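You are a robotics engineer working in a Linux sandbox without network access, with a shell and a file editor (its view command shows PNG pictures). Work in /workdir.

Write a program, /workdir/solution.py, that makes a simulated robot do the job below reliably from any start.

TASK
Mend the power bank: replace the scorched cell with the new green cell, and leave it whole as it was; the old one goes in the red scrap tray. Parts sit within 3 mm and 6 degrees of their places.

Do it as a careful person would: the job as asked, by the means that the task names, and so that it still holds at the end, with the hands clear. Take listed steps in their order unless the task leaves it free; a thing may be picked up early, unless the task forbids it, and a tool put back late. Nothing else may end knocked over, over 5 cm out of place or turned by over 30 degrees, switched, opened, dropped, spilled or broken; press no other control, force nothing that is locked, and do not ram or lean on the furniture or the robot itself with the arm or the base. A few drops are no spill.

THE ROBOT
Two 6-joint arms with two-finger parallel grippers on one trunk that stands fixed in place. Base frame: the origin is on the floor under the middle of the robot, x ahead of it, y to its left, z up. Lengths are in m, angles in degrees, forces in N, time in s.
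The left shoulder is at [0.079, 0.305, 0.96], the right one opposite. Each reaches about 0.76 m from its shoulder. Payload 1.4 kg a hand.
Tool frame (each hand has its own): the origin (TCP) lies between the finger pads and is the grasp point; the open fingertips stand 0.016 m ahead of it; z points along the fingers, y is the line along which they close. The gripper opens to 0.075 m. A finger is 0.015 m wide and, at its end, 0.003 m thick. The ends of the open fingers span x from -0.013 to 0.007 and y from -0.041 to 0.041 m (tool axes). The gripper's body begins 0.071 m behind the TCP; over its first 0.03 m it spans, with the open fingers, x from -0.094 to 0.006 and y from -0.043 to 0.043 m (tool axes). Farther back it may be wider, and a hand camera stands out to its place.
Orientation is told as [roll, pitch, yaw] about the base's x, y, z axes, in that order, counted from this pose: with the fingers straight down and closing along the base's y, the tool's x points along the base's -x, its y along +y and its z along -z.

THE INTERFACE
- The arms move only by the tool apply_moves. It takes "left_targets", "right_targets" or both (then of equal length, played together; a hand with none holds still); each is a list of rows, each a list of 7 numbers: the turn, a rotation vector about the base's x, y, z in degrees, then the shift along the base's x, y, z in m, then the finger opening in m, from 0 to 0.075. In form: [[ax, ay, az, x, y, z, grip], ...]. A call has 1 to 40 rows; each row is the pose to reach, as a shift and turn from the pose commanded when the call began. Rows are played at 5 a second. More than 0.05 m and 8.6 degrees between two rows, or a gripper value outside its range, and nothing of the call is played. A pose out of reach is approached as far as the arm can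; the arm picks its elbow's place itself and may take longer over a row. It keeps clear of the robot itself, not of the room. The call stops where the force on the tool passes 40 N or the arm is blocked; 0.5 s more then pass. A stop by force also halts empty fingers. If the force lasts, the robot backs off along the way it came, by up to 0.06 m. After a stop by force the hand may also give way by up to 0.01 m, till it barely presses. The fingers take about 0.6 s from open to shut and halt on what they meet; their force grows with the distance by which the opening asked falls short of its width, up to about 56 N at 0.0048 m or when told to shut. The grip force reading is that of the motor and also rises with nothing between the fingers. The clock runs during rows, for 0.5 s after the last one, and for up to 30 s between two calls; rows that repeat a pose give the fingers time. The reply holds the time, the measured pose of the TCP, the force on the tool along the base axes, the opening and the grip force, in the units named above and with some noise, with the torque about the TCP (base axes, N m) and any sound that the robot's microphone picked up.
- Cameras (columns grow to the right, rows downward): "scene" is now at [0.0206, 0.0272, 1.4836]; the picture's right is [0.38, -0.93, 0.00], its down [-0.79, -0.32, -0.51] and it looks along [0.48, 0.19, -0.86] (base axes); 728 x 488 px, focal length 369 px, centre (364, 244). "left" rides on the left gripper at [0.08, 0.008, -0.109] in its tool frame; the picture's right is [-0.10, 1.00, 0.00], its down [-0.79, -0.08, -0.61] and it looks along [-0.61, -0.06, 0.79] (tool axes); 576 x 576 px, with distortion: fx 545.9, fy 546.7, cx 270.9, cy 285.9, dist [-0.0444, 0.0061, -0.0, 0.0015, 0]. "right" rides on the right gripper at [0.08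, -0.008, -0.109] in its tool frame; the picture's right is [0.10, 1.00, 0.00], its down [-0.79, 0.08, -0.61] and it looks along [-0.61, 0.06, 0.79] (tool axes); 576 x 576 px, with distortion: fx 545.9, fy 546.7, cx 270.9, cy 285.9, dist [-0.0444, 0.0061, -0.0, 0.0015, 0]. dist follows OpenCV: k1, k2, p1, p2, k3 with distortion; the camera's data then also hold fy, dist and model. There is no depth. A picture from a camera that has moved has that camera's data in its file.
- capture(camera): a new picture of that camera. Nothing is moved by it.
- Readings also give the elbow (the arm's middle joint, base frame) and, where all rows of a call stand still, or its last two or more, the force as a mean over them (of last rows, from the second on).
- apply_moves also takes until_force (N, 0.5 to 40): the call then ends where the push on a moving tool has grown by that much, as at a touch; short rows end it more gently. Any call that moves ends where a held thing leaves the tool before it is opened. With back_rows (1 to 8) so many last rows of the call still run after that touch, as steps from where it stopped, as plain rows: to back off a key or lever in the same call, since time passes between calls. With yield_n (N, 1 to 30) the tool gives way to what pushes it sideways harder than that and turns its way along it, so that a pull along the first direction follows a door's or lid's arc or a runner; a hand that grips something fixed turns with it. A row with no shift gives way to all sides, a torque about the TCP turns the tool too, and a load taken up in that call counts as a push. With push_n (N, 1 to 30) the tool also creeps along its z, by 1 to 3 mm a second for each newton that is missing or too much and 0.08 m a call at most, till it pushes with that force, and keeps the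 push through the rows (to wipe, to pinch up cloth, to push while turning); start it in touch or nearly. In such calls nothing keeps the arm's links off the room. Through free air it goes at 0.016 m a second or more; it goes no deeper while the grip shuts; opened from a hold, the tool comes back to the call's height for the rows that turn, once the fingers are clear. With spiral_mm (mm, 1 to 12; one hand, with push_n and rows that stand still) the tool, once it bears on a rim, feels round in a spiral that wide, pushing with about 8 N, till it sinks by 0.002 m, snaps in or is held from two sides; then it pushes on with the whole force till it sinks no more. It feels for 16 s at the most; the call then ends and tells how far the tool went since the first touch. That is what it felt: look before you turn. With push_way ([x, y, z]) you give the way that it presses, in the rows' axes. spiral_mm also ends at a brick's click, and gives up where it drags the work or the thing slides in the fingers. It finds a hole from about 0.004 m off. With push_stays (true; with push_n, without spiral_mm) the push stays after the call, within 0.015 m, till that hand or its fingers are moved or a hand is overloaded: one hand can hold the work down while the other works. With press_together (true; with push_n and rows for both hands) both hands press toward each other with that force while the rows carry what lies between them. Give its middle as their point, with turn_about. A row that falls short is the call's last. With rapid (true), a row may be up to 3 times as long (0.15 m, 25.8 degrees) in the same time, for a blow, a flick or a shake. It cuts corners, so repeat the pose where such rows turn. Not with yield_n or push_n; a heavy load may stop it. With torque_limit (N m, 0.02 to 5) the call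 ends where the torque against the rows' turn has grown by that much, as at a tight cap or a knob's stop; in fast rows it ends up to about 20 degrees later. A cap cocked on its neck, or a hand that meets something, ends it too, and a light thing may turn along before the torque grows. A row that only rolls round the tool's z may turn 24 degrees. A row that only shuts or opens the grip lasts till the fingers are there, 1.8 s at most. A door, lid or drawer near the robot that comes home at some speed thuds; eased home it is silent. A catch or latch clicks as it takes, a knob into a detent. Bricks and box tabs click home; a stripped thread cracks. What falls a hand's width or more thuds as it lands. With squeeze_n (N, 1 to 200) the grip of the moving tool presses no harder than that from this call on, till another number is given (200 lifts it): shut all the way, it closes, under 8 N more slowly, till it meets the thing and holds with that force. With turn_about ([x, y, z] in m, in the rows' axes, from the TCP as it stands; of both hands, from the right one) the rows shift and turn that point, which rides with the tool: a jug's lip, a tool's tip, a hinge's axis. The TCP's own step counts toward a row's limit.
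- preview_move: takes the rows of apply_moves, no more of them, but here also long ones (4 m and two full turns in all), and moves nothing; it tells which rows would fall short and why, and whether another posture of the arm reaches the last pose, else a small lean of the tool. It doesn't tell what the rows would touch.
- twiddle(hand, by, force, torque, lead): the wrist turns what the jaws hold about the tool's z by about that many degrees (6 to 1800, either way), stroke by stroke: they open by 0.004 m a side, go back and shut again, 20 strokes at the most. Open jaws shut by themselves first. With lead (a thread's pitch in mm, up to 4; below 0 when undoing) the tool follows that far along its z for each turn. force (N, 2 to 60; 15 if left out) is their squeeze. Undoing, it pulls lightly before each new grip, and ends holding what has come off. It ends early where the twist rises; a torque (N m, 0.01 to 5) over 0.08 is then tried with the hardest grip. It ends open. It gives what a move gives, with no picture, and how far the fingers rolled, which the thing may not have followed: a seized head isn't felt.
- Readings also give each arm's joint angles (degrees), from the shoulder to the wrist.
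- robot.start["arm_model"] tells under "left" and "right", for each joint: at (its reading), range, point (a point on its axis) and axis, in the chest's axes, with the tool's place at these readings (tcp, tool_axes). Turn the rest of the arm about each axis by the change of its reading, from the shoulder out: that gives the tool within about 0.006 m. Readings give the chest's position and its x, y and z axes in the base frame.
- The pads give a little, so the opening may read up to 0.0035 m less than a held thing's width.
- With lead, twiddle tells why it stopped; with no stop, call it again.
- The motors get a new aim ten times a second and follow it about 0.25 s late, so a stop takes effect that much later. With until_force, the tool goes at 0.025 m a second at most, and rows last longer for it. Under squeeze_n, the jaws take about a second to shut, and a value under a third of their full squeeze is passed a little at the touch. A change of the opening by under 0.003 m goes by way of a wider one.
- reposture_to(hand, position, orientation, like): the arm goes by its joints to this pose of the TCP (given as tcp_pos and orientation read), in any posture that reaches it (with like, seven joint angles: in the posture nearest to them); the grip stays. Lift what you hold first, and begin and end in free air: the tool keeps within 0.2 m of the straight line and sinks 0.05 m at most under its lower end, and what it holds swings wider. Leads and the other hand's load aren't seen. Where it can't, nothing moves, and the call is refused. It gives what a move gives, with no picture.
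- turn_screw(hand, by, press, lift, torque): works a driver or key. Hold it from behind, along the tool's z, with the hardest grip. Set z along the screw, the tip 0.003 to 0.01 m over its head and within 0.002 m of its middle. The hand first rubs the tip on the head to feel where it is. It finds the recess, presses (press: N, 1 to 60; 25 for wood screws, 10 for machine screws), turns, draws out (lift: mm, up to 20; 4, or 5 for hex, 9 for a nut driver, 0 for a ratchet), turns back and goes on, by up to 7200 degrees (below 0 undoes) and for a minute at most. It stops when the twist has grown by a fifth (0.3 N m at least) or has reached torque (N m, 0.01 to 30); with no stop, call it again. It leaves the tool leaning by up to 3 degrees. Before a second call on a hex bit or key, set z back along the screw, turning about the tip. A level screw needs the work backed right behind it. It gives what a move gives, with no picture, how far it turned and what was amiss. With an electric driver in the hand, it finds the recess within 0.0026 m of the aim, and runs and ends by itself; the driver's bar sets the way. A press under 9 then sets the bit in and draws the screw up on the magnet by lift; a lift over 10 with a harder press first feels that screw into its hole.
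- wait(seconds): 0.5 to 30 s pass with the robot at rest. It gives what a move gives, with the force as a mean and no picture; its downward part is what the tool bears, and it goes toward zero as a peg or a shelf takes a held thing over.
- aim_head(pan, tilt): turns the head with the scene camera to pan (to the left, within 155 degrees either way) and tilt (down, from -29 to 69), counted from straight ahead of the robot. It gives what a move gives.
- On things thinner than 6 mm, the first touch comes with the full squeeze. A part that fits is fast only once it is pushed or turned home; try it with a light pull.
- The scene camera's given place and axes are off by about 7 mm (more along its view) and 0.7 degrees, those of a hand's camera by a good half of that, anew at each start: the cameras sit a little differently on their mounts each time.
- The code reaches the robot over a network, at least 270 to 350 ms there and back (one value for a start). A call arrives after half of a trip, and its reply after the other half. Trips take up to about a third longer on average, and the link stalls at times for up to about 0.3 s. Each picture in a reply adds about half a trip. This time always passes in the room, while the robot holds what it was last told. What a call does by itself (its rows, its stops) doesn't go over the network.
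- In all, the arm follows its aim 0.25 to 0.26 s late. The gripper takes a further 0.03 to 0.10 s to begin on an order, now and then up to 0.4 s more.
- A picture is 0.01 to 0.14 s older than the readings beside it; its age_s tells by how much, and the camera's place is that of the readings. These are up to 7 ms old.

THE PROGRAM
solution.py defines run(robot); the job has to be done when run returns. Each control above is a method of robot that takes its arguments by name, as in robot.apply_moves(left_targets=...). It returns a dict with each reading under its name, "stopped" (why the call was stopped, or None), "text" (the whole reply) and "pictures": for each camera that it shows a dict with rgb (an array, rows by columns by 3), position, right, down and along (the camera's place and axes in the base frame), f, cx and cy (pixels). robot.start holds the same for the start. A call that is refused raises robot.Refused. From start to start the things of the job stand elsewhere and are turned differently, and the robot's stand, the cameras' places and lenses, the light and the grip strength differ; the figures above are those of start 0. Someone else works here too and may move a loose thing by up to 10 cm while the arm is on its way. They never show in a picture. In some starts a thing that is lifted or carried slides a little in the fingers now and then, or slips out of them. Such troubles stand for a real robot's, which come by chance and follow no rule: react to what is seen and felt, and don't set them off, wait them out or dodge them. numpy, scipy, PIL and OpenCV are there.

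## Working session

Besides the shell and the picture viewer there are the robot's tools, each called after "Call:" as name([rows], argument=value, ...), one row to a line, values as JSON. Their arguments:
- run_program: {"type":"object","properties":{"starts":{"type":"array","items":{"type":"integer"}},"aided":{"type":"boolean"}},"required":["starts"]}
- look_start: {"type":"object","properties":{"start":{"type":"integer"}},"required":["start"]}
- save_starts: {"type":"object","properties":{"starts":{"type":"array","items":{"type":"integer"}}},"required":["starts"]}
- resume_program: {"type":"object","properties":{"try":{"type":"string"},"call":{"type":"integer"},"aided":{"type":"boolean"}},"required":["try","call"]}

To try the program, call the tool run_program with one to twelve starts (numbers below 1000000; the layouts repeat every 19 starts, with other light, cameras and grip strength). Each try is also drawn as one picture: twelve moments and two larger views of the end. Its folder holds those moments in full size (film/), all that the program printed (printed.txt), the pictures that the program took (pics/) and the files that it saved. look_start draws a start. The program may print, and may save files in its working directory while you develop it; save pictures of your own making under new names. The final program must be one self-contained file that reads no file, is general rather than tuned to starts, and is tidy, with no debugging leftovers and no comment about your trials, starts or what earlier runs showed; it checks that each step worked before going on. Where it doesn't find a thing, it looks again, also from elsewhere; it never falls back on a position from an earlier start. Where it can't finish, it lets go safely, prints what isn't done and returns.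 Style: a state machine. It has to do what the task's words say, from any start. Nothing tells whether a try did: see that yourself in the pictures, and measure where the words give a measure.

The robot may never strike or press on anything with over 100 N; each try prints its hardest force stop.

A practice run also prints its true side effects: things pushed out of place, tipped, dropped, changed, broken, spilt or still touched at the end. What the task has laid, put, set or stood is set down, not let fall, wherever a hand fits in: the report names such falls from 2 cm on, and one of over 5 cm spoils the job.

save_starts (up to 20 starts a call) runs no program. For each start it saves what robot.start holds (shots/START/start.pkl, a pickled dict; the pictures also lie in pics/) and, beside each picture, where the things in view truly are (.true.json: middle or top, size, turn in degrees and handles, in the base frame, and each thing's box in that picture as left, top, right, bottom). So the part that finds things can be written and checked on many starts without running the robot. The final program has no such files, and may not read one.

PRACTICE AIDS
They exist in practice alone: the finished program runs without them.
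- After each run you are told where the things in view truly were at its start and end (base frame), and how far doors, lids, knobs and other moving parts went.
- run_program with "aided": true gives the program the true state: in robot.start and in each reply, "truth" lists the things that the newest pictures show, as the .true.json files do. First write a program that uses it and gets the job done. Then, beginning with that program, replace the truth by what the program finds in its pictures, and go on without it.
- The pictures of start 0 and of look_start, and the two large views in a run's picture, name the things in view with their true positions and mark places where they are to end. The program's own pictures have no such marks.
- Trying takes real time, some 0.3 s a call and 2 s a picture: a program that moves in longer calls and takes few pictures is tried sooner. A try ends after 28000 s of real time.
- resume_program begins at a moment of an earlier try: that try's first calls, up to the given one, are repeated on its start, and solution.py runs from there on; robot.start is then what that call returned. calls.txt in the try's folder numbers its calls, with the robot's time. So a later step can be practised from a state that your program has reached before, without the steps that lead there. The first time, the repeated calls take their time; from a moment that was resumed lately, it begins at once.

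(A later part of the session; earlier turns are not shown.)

```bash
cd /workdir && sed -n 1,520p solution.py
```

```text
import functools
import itertools
import operator
import time
from typing import NamedTuple

import cv2
import numpy as np
from scipy.linalg import block_diag
from scipy.ndimage import gaussian_filter1d, maximum_filter1d
from scipy.spatial import ConvexHull
from scipy.spatial.transform import Rotation

MM = 0.001
DEG = np.pi / 180
X, Y, Z = np.eye(3)
first = operator.itemgetter(0)


# ---------------------------------------------------------------------------
# Poses: 4 x 4 matrices. A twist is a rotation vector followed by a shift.
# ---------------------------------------------------------------------------

def pose(axes=np.eye(3), origin=(0, 0, 0)):
    matrix = np.eye(4)
    matrix[:3, :3], matrix[:3, 3] = axes, origin
    return matrix


def shift(x=0.0, y=0.0, z=0.0):
    return pose(origin=(x, y, z))


def turn(vector):
    return pose(cv2.Rodrigues(np.array(vector, float))[0])


def turn_about(point, vector):
    return shift(*point) @ turn(vector) @ shift(*-point)


def inv(matrix):
    return pose(matrix[:3, :3].T, -matrix[:3, :3].T @ matrix[:3, 3])


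def from_twist(twist):
    return shift(*twist[3:]) @ turn(twist[:3])


def to_twist(matrix):
    return np.r_[Rotation.from_matrix(matrix[:3, :3]).as_rotvec(), matrix[:3, 3]]


def carry(matrix, points):
    return np.asarray(points) @ matrix[:3, :3].T + matrix[:3, 3]


def unit(vectors):
    return vectors / (np.linalg.norm(vectors, axis=-1, keepdims=True) + 1e-12)


def adjoint(matrix):
    """Takes a small twist from the pose's own frame to its parent's."""
    axes = matrix[:3, :3]
    return np.block([[axes, np.zeros((3, 3))], [np.cross(matrix[:3, 3], axes.T).T, axes]])


def spread(degrees, millimetres):
    """Covariance of a twist, from its deviations (one number or three for each half)."""
    return np.diag(np.r_[np.ones(3) * degrees * DEG, np.ones(3) * millimetres * MM] ** 2)


def difference(one, two):
    """The turn about its own origin and the shift, both in the parent's axes, that take pose two to pose one."""
    return np.r_[Rotation.from_matrix(one[:3, :3] @ two[:3, :3].T).as_rotvec(), one[:3, 3] - two[:3, 3]]


def nudged(matrix, change):
    return pose(turn(change[:3])[:3, :3] @ matrix[:3, :3], matrix[:3, 3] + change[3:])


# ---------------------------------------------------------------------------
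# Shapes, and fitting their edges to a picture
# ---------------------------------------------------------------------------

BLUE, GREEN, ORANGE, RED, BLACK, CHARRED, GREY, TABLE, WHITE, METAL = range(10)
HUES = np.array([(35, 75, 150), (45, 130, 70), (205, 110, 35), (135, 38, 32)], np.float32)
NEAREST = 0.02


def chroma(rgb):
    red, green, blue = np.moveaxis(rgb, -1, 0)
    return np.stack([(red - green) * 0.87, blue - (red + green) / 2], -1) / (red + green + blue + 20)[..., None]


class View:
    """An undistorted picture, with how much each pixel is like each hue."""

    def __init__(self, picture):
        self.focal = np.array([picture["f"], picture.get("fy", picture["f"])], float)
        self.centre = np.array([picture["cx"], picture["cy"]], float)
        self.pose = pose(Rotation.from_matrix(np.column_stack(
            [picture["right"], picture["down"], picture["along"]])).as_matrix(), picture["position"])
        self.rgb = np.asarray(picture["rgb"], np.float32)
        self.size = np.array(self.rgb.shape[1::-1])
        if picture.get("dist") is not None:
            lens = np.vstack([np.column_stack([np.diag(self.focal), self.centre]), Z])
            self.rgb = cv2.undistort(self.rgb, lens, np.array(picture["dist"], float))
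        tint, hues = chroma(cv2.GaussianBlur(self.rgb, (0, 0), 0.8)), chroma(HUES)
        self.tinge = tint @ hues.T / np.sum(hues ** 2, axis=1)
        purity = unit(tint) @ unit(hues).T
        self.like = np.float32(np.clip(2.4 * self.tinge - 0.6, 0, 1) * np.clip((purity - 0.8) / 0.12, 0, 1))

    def patches(self):
        """The pixels of each hue and, for black, those that are of none and much darker than what is round them."""
        red = cv2.GaussianBlur(self.rgb[..., 0], (0, 0), 0.8)
        ground = cv2.medianBlur(np.uint8(red), 2 * int(self.focal[0] / 5) + 1)
        dark = (red < 0.62 * ground) & (self.like[..., [BLUE, GREEN, RED]].max(axis=2) < 0.5)
        return [*np.moveaxis(self.like > 0.4, -1, 0), dark, dark]

    def pixels(self, points):
        """Where points of the camera's frame appear."""
        return points[..., :2] / np.maximum(points[..., 2:], 1e-3) * self.focal + self.centre

    def shows(self, pixels, margin=3):
        return np.all((pixels >= margin) & (pixels < self.size - margin), axis=-1)


def sample(image, pixels):
    pixels = pixels.astype(np.float32)
    return cv2.remap(image, pixels[..., 0], pixels[..., 1], cv2.INTER_LINEAR, borderMode=cv2.BORDER_REPLICATE)


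class Solid(NamedTuple):
    """A convex body. Its edges are rounded by `bevel` and count by `trust` in a fit."""
    corners: np.ndarray
    paint: int
    bevel: float = 0.0
    trust: float = 1.0


def box(paint, size, heights, at=(0, 0), bevel=0.0, trust=1.0, radius=0.0):
    """An upright box, in millimetres, whose corners are rounded by `radius` as seen from above."""
    bend = [radius * (1 - np.array([np.cos(a), np.sin(a)])) for a in np.arange(4 if radius else 1) * 30 * DEG]
    corners = [(*(at + (np.divide(size, 2) - inset) * signs), z)
               for signs in itertools.product((-1, 1), repeat=2) for inset in bend for z in heights]
    return Solid(np.array(corners) * MM, paint, bevel * MM, trust)


def rod(paint, radius, heights, at=(0, 0), bevel=0.0, trust=1.0, order=(0, 1, 2)):
    sides = 24 if radius > 5 else 12
    radius *= 2 / (1 + np.cos(np.pi / sides))
    corners = [(at[0] + radius * np.cos(a), at[1] + radius * np.sin(a), z)
               for a in np.arange(sides) * 2 * np.pi / sides for z in heights]
    return Solid(np.array(corners)[:, order] * MM, paint, bevel * MM, trust)


def moved(solids, placed):
    return [solid._replace(corners=carry(placed, solid.corners)) for solid in solids]


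class Edges(NamedTuple):
    """Visible edge points of a shape: where they should appear, and how a twist moves them."""
    pixels: np.ndarray
    normals: np.ndarray
    slopes: np.ndarray
    weights: np.ndarray
    inner: np.ndarray
    outer: np.ndarray
    index: np.ndarray


class Shape:
    """A rigid thing made of solids, with points spread along their edges."""

    def __init__(self, *solids, spacing=2.5 * MM, creases=0.3):
        self.solids, self.creases = solids, creases
        planes, rows = [], []
        for number, solid in enumerate(solids):
            hull = ConvexHull(solid.corners)
            planes.append(np.unique(hull.equations.round(7), axis=0))
            for face, others in enumerate(hull.neighbors):
                for other in others[others > face]:
                    one, two = hull.equations[[face, other], :3]
                    if one @ two > 0.9999 or not solid.trust:
                        continue
                    ends = np.intersect1d(hull.simplices[face], hull.simplices[other])
                    start, end = solid.corners[ends]
                    count = int(np.ceil((np.linalg.norm(end - start) - 0.6 * MM) / spacing))
                    for share in (np.arange(count) + 0.5) / max(count, 1):
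                        rows.append((start + share * (end - start), (end - start) / count, one, two,
                                     solid.bevel * (one @ two < 0.5), solid.trust, number, (*ends, share)))
        self.planes = np.vstack(planes).astype(np.float32)
        self.first = np.cumsum([0] + [len(p) for p in planes[:-1]])
        self.corners = np.vstack([solid.corners for solid in solids])
        self.paints = np.array([solid.paint for solid in solids])
        (self.points, self.steps, self.one, self.two,
         self.bevel, self.trust, self.owner, self.source) = (np.array(column) for column in zip(*rows))

    def silhouette(self, view, placed, paints=range(METAL + 1)):
        """The pixels that the shape's solids of these paints cover."""
        mask = np.zeros(view.rgb.shape[:2], np.uint8)
        for solid in self.solids:
            corners = carry(placed, solid.corners)
            ahead = corners[:, 2] > NEAREST
            if solid.paint in paints and ahead.any():
                cuts = [one + (two - one) * (NEAREST - one[2]) / (two[2] - one[2])
                        for one in corners[~ahead] for two in corners[ahead]]
                outline = view.pixels(np.vstack([corners[ahead], *cuts]))
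                cv2.fillConvexPoly(mask, cv2.convexHull(outline.round().astype(np.int32)), 1)
        return mask

    def cast(self, placed, rays):
        """Depth and solid that the camera's rays meet first; `placed` is in the camera's frame."""
        closing = (rays @ placed[:3, :3]).astype(np.float32) @ self.planes[:, :3].T + np.float32(1e-12)
        reach = -(self.planes @ inv(placed)[:, 3]).astype(np.float32) / closing
        enter = np.maximum.reduceat(np.where(closing < 0, reach, 0), self.first, axis=1)
        leave = np.minimum.reduceat(np.where(closing > 0, reach, 9), self.first, axis=1)
        depth = np.where(enter < leave, enter, 9)
        return depth.min(axis=1), depth.argmin(axis=1)

    def edges(self, view, placed, others):
        """The edge points that neither the shape itself nor the (shape, pose) `others` hide."""
        to_eye = unit(inv(placed)[:3, 3] - self.points)
        one, two = np.sum(self.one * to_eye, axis=1), np.sum(self.two * to_eye, axis=1)
        outline = one * two < 0
        crease = (np.minimum(one, two) > 0) & (np.sum(self.one * self.two, axis=1) < 0.5)
        middle = self.one + self.two
        outward = unit(np.cross(self.steps, to_eye))
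        outward *= np.sign(np.sum(outward * middle, axis=1, keepdims=True) + 1e-9)
        points = self.points + self.bevel[:, None] * (np.where(outline[:, None], outward, unit(middle)) - middle)
        seen = carry(placed, points)
        index = np.flatnonzero((outline | crease) & view.shows(view.pixels(seen)) & (seen[:, 2] > NEAREST))
        points, seen, outward = points[index], seen[index], outward[index]
        pixels = view.pixels(seen)
        across = (outward @ placed[:3, :3].T)[:, :2]
        normals = unit(across)
        lengths = np.linalg.norm(view.pixels(seen + self.steps[index] @ placed[:3, :3].T) - pixels, axis=1)
        scale = view.focal[0] / seen[:, 2] / np.linalg.norm(across, axis=1)
        beside = (1.5 + 0.5 * self.bevel[index] * scale)[:, None] * normals
        rays = np.column_stack([(np.vstack([pixels - beside, pixels + beside]) - view.centre) / view.focal,
                                np.ones(2 * len(index))])
        depth, solid = self.cast(placed, rays)
        paint = np.where(depth < 9, self.paints[solid], TABLE)
        for shape, where in others:
            other_depth, other_solid = shape.cast(where, rays)
            nearer = other_depth < depth
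            depth[nearer], solid[nearer], paint[nearer] = other_depth[nearer], -1, shape.paints[other_solid[nearer]]
        depth, solid, paint = depth.reshape(2, -1), solid.reshape(2, -1), paint.reshape(2, -1)
        keep = (solid[0] == self.owner[index]) & (depth[0] < 9) & (depth[1] > seen[:, 2] - 6 / scale)
        weights = self.trust[index] * np.minimum(lengths / 6, 1.5) * np.where(paint[0] == paint[1], self.creases, 1)
        slopes = np.hstack([np.cross(points, outward), outward]) * scale[:, None]
        keep &= weights > 0
        return Edges(*(column[keep] for column in (pixels, normals, slopes, weights, paint[0], paint[1], index)))


def edge_evidence(view, edges, reach):
    """Across each edge point: how well each step in the picture suits it (0 to 1), and its exact offset."""
    offsets = np.arange(-reach - 3, reach + 4)
    line = edges.pixels[:, None] + offsets[:, None] * edges.normals[:, None]
    along = (edges.normals[:, ::-1] * (1, -1))[:, None]
    colour = np.mean([sample(view.rgb, line + k * along) for k in (-2, -1, 0, 1, 2)], axis=0)
    slope = gaussian_filter1d(colour ** 2, 0.9, axis=1, order=1)
    steep = np.linalg.norm(slope, axis=2)
    before, here, after = steep[:, 2:-4], steep[:, 3:-3], steep[:, 4:-2]
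    peak = (here > before) & (here >= after) & view.shows(line[:, 3:-3], 2)
    exact = offsets[3:-3] + np.where(peak, 0.5 * (after - before) / (2 * here - before - after + 1e-6), 0)
    level = colour[:, 3:-3].mean(axis=2) + 1
    strength = here ** 2 / (here ** 2 + ((3 + 0.06 * level) * level) ** 2)

    like = sample(view.like, line)
    like = np.dstack([like] + [1 - like.max(axis=2) * (paint not in (CHARRED, METAL))
                               for paint in range(BLACK, METAL + 1)])
    rows = np.arange(len(line))
    inner, outer = like[rows, :, edges.inner], like[rows, :, edges.outer]
    inner_hue, outer_hue = (edges.inner < BLACK)[:, None], (edges.outer < BLACK)[:, None]
    change = np.maximum(inner_hue * (inner[:, :-6] - inner[:, 6:]), outer_hue * (outer[:, 6:] - outer[:, :-6]))
    both = np.minimum(inner[:, :-6], outer[:, 6:])
    brighter = np.sign(edges.outer - edges.inner) * (np.maximum(edges.inner, edges.outer) < METAL)
    ordered = 0.5 + 0.5 * brighter[:, None] * np.sign(slope[:, 3:-3].sum(axis=2))
    hued = (inner_hue | outer_hue) & ((edges.inner != edges.outer) & (edges.inner != CHARRED))[:, None]
    suits = np.where(hued, np.clip(1.5 * change, 0, 1), both * ordered)
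    return peak * strength * (0.15 + 0.85 * suits), exact


class Fit(NamedTuple):
    """A shape's pose in the camera's frame, what the picture alone tells of it, and how well it matches."""
    pose: np.ndarray
    information: np.ndarray
    gradient: np.ndarray
    match: float
    support: float


def search(edges, evidence, mean, covariance, draws):
    """The twist that lays most edges on evidence, by drawing ever more narrowly from the prior."""
    reach = evidence.shape[1] // 2
    chance = np.random.default_rng(0)
    rows = chance.permutation(len(evidence))[:400]
    precision, root = np.linalg.inv(covariance), np.linalg.cholesky(covariance)
    slopes = edges.slopes[rows].T.astype(np.float32)
    stiffness = slopes @ slopes.T / len(rows)
    best = mean[None]
    for blur in np.geomspace(max(reach / 8, 1.5), 1.0, 4):
        table = gaussian_filter1d(maximum_filter1d(evidence[rows], 2 * int(blur) + 1, axis=1), blur, axis=1)
        table = np.pad(table * edges.weights[rows, None], ((0, 0), (1, 1))).astype(np.float32)
        twists = np.vstack([best, best[chance.integers(len(best), size=draws)]
                            + chance.standard_normal((draws, 6)) @ root.T])
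        columns = np.clip(twists.astype(np.float32) @ slopes + reach + 1.5, 0, 2 * reach + 2).astype(np.int32)
        score = table[np.arange(len(rows)), columns].sum(axis=1) / edges.weights[rows].sum()
        score -= 0.002 * np.sum((twists - mean) @ precision * (twists - mean), axis=1)
        best = twists[np.argsort(-score)[:30]]
        root = np.linalg.cholesky(np.linalg.inv(2 * precision + 3 * stiffness / blur ** 2))
    return best[0]


def fit(view, shape, guess, covariance, others=()):
    """Lay the shape's edges on the picture's, from a guess with the given covariance (in the shape's frame)."""
    placed, precision = guess, np.linalg.inv(covariance)
    for share, blur in ((1.0, 2.0), (0.3, 1.5), (0, 1.0), (0, 0.8)):
        edges = shape.edges(view, placed, others)
        if edges.weights.sum() < 3:
            return Fit(guess, np.zeros((6, 6)), np.zeros(6), 0.0, 0.0)
        back = to_twist(inv(placed) @ guess)
        doubt = np.sqrt(np.mean(np.sum(edges.slopes @ covariance * edges.slopes, axis=1)))
        evidence, exact = edge_evidence(view, edges, int(np.clip(3 * share * doubt, 5, 90)))
        twist = np.zeros(6)
        if share * doubt > 1.5:
            twist = search(edges, evidence, twist, covariance * share ** 2, 2500 if share == 1 else 800)
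        for _ in range(8):
            miss = exact - (edges.slopes @ twist)[:, None]
            pull = evidence * np.exp(-0.5 * (miss / blur) ** 2)
            total = pull.sum(axis=1)
            weighted = edges.slopes.T * edges.weights * total / (total + 0.2) / 1.2 ** 2
            information = weighted @ edges.slopes
            gradient = weighted @ ((pull * miss).sum(axis=1) / (total + 1e-9))
            step = np.linalg.solve(information + precision, gradient + precision @ (back - twist))
            twist, gradient = twist + step, gradient - information @ step
        placed = placed @ from_twist(twist)
    support = float(edges.weights @ np.minimum(total / (total + 0.2) * 1.2, 1))
    return Fit(placed, information, gradient, support / edges.weights.sum(), support)


# ---------------------------------------------------------------------------
# The things of the job. Sizes are in millimetres. Each thing's frame has its
# origin under its middle, x along its length and z up.
# ---------------------------------------------------------------------------

def both(build):
    return [solid for side in (-1, 1) for solid in build(side)]


def walls(solid, thickness):
    """The four sides of a rounded box."""
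    reaches = [solid.corners @ side for side in (X, Y, -X, -Y)]
    return [solid._replace(corners=solid.corners[reach > reach.max() - thickness * MM]) for reach in reaches]


SOCKETS = (-31.5, -10.5, 10.5, 31.5)
VISE = [box(GREY, (138.4, 70.3), (-0.3, 14.9), bevel=1), box(BLUE, (115.3, 29.8), (14.9, 38), bevel=0.5),
        rod(METAL, 7.8, (-46.9, -37.6), (0, 21.1), bevel=0.3, order=(0, 2, 1)),
        rod(METAL, 2.5, (-37.6, -26), (0, 21.1), trust=0, order=(0, 2, 1)),
        *both(lambda k: [box(GREY, (24, 23), (-0.3, 6.3), (79.4 * k, 0), bevel=0.5),
                         rod(METAL, 4.5, (6.3, 8.4), (81.9 * k, 0), bevel=0.5),
                         box(GREY, (79.1, 12.4), (14.9, 28.1), (0, 23.5 * k), bevel=1),
                         box(RED, (75.7, 2), (14.9, 27), (0, 16 * k))])]
RACK = [box(BLACK, (109.2, 23.7), (38, 45.2), bevel=0.3),
        *both(lambda k: [box(BLACK, (9.8, 16), (45.2, 85.7), (49 * k, 0), bevel=0.3),
                         rod(METAL, 1.9, (85.7, 102.2), (49 * k, 0), bevel=1)])]
COVER = [box(BLUE, (115.4, 29.7), (0, 78.2), bevel=1, radius=3.5),
         *both(lambda k: [box(BLACK, (13.2, 5.65), (78.2, 78.3), (27 * k, 0)),
                          box(WHITE, (56, 0.1), (45, 51), (0, 14.85 * k), trust=0)])]
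BOARD = [box(BLACK, (108, 21.6), (0, 7.6), bevel=0.3), box(GREEN, (87.7, 21.1), (7.6, 9)),
         box(GREY, (9.6, 9.6), (9, 12.4), bevel=0.7),
         *both(lambda k: [rod(METAL, 2.7, (7.6, 7.65), (49 * k, 0)),
                          box(METAL, (14.2, 6.7), (9, 17), (27.1 * k, 0), trust=0),
                          box(WHITE, (14.2, 6.7), (17, 17.1), (27.1 * k, 0)),
                          box(BLACK, (12, 4.7), (17.1, 17.15), (27.1 * k, 0))])]
BRIDGE = [box(ORANGE, (108, 21.65), (0, 9), bevel=0.3), box(METAL, (80.2, 7.1), (9, 9.1)),
          *[box(METAL, (8, 8), (-0.1, 0), (socket, 0)) for socket in SOCKETS],
          *both(lambda k: [rod(METAL, 2.7, heights, (49 * k, 0)) for heights in ((9, 9.05), (-0.05, 0))])]
TRAY = [box(RED, (114, 84), (0, 4), radius=8, trust=0), *walls(box(RED, (115, 85), (0, 24), bevel=1.5, radius=8), 4.1)]
TRAY_FLOOR = 4 * MM
UPRIGHT, OVERTURNED = np.eye(4), turn(X * np.pi)
ON_SIDES, ON_ENDS = (both(lambda k: [turn(axis * k * 90 * DEG)]) for axis in (X, Y))
OPEN = 0.075
FINGERS_DOWN = np.diag([-1.0, 1.0, -1.0, 1.0])
BACK_OFF = unit(np.array([0.3, 0, -1]))
ARM_PLATE = [box(BLACK, (240, 834), (870, 895), (47, 0)),
             *both(lambda k: [box(BLACK, (100, 100), (895, 1020), (65, 302 * k))])]
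HAND_BODY = [box(BLACK, (100, 96), (-101, -62), (-44, 0)), box(BLACK, (40, 50), (-135, -95), (85, 0)),
             box(BLACK, (60, 30), (-135, -105), (35, 0)), box(BLACK, (64, 64), (-200, -101), (-44.5, 0)),
             box(BLACK, (100, 100), (-280, -200), (-44.5, 0))]


def cell_solids(paint):
    return [rod(paint, 8.93, (0, 65), bevel=1.7), rod(WHITE if paint == GREEN else BLACK, 7, (65, 65.05)),
            rod(METAL, 3.6, (65, 65.2))]


@functools.lru_cache(maxsize=None)
def hand_shape(side, gap):
    """The fingers in the tool's frame at an opening in millimetres, as their camera sees them."""
    blade = [(6, -0.1, 16), (6, 2.8, 16), (-7.9, -0.1, 15), (-7.9, 2.8, 15), (6, 7.6, -11.2),
             (6, 3.8, -54), (6, 7.6, -54), (-67.7, 2.6, -56), (-67.7, 7.6, -56)]
    root = [(6, 7.6, -11.2), (6, 3, -11.2), (6, 24.9, -53.6), (6, 24.9, -62), (6, 5, -62),
            (-70, 8, -56), (-70, 20, -62), (-70, 8, -62)]
    slider = box(BLACK, (4, 59), (-81, -62.8), (3.6, (gap / 2 - 5.55) * (1 if side == "left" else -1)))
    return Shape(slider, *both(lambda k: [Solid(np.add(part, gap / 2 * Y) * (1, k, 1) * MM, BLACK)
                                          for part in (blade, root)]), creases=0)


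def skin(solids, spacing=12 * MM):
    """Points all over the solids' faces."""
    points = [corner for solid in solids for corner in solid.corners]
    for solid in solids:
        for triangle in solid.corners[ConvexHull(solid.corners).simplices]:
            count = int(np.ptp(triangle, axis=0).max() / spacing) + 1
            points += [(i, j, count - i - j) @ triangle / count for i in range(count + 1) for j in range(count + 1 - i)]
    points = np.array(points)
    return points[np.unique((points / spacing * 2).round(), axis=0, return_index=True)[1]]


@functools.lru_cache(maxsize=None)
def hand_skin(gap):
    """Points on the hand, and the room that each needs: the farther from the fingertips, the more."""
    points = skin([*hand_shape("left", gap).solids[1:], *HAND_BODY])
    return points, np.interp(-points[:, 2], (0, 0.06, 0.28), (0, 3 * MM, 10 * MM))


def box_distance(points, low, high):
    """How far points are from a box; below zero inside it."""
    beyond = [np.maximum(low[..., axis] - points[..., axis], points[..., axis] - high[..., axis]) for axis in range(3)]
    return np.sqrt(np.sum(np.maximum(beyond, 0) ** 2, axis=0)) + np.minimum(np.max(beyond, axis=0), 0)


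class Thing:
    """A rigid thing and what is known of it. Its pose is in the vise's frame; None while it is lost."""

    def __init__(self, name, solids, hue, rests=(UPRIGHT,), creases=0.3):
        self.name, self.solids, self.hue, self.rests = name, solids, hue, rests
        self.shape = Shape(*solids, creases=creases)
        self.low, self.high = self.shape.corners.min(axis=0), self.shape.corners.max(axis=0)
        self.boxes = [np.array([bound(solid.corners, axis=0) for solid in solids]) for bound in (np.min, np.max)]
        self.middle = self.high[2] / 2 * Z
        self.painted = {paint: np.vstack([solid.corners for solid in solids if solid.paint == paint])
                        for paint in {hue, solids[0].paint}}
        self.round, self.skin, self.seated = bool(self.high[0] < 0.01), skin(solids), False
        self.pose, self.last_pose, self.hints = None, np.eye(4), []

    def lose(self, *hints):
        """Forget where it is, but for poses that are worth a look."""
        self.pose, self.last_pose, self.hints = None, self.pose, [self.pose, *hints]

    def distance(self, points):
        """How far points are from the box round the thing or, near it, from those round its solids."""
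        points = carry(inv(self.pose), points)
        distance = box_distance(points, self.low, self.high)
        near = distance < 0.02
        if near.any():
            distance[near] = box_distance(points[near][:, None], *self.boxes).min(axis=1, initial=0.02)
        return distance

    def heading(self, placed):
        """The direction on the table of its longer side."""
        side = placed[:, 2 if self.round or abs(placed[2, 0]) > 0.7 else 0]
        return np.arctan2(side[1], side[0])

    def grounded(self, turned):
        """The pose in which it rests on the table turned like that, with its middle over the origin."""
        placed = turned @ shift(*-self.middle)
        return shift(z=-carry(placed, self.shape.corners)[:, 2].min()) @ placed

    def settled(self, placed):
        """The pose in which it comes to rest on the table from this one."""
        up = max((placed[:3, :3] @ rest[2, :3] for rest in (*self.rests, *ON_SIDES)), key=lambda axis: axis[2])
        return shift(*carry(placed, self.middle)[:2]) @ self.grounded(turn(np.cross(up, Z)) @ pose(placed[:3, :3]))


class Grasp(NamedTuple):
    """A part's pose in the tool's frame, its width there, and whether it can leave and enter its seat like that.

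    The fingers may close higher or lower by `leeway`, and open wider than the part by `slack`.
    """
    hold: np.ndarray
    width: float
    cost: float
    seats: bool
    leeway: float
    slack: float = 22 * MM

    @property
    def opening(self):
        return min(self.width + self.slack, OPEN)


class Shove(NamedTuple):
    """Moving a part that stays on the table: its axis that must be up, the tool's way and the part's last pose.

    All are seen from the part's first pose. The fingers may pinch it on the way, or close on a wall of it at the end.
    """
    up: np.ndarray
    way: list
    outcome: np.ndarray
    opening: float
    cost: float
    pinching: bool = False
    wall: float = 0.0

    @property
    def hold(self):
        return inv(self.way[0])

    def seen_from(self, frame):
        return self._replace(up=self.up @ frame[:3, :3], way=inv(frame) @ self.way,
                             outcome=inv(frame) @ self.outcome @ frame)


def pointing(heading, pitch):
```

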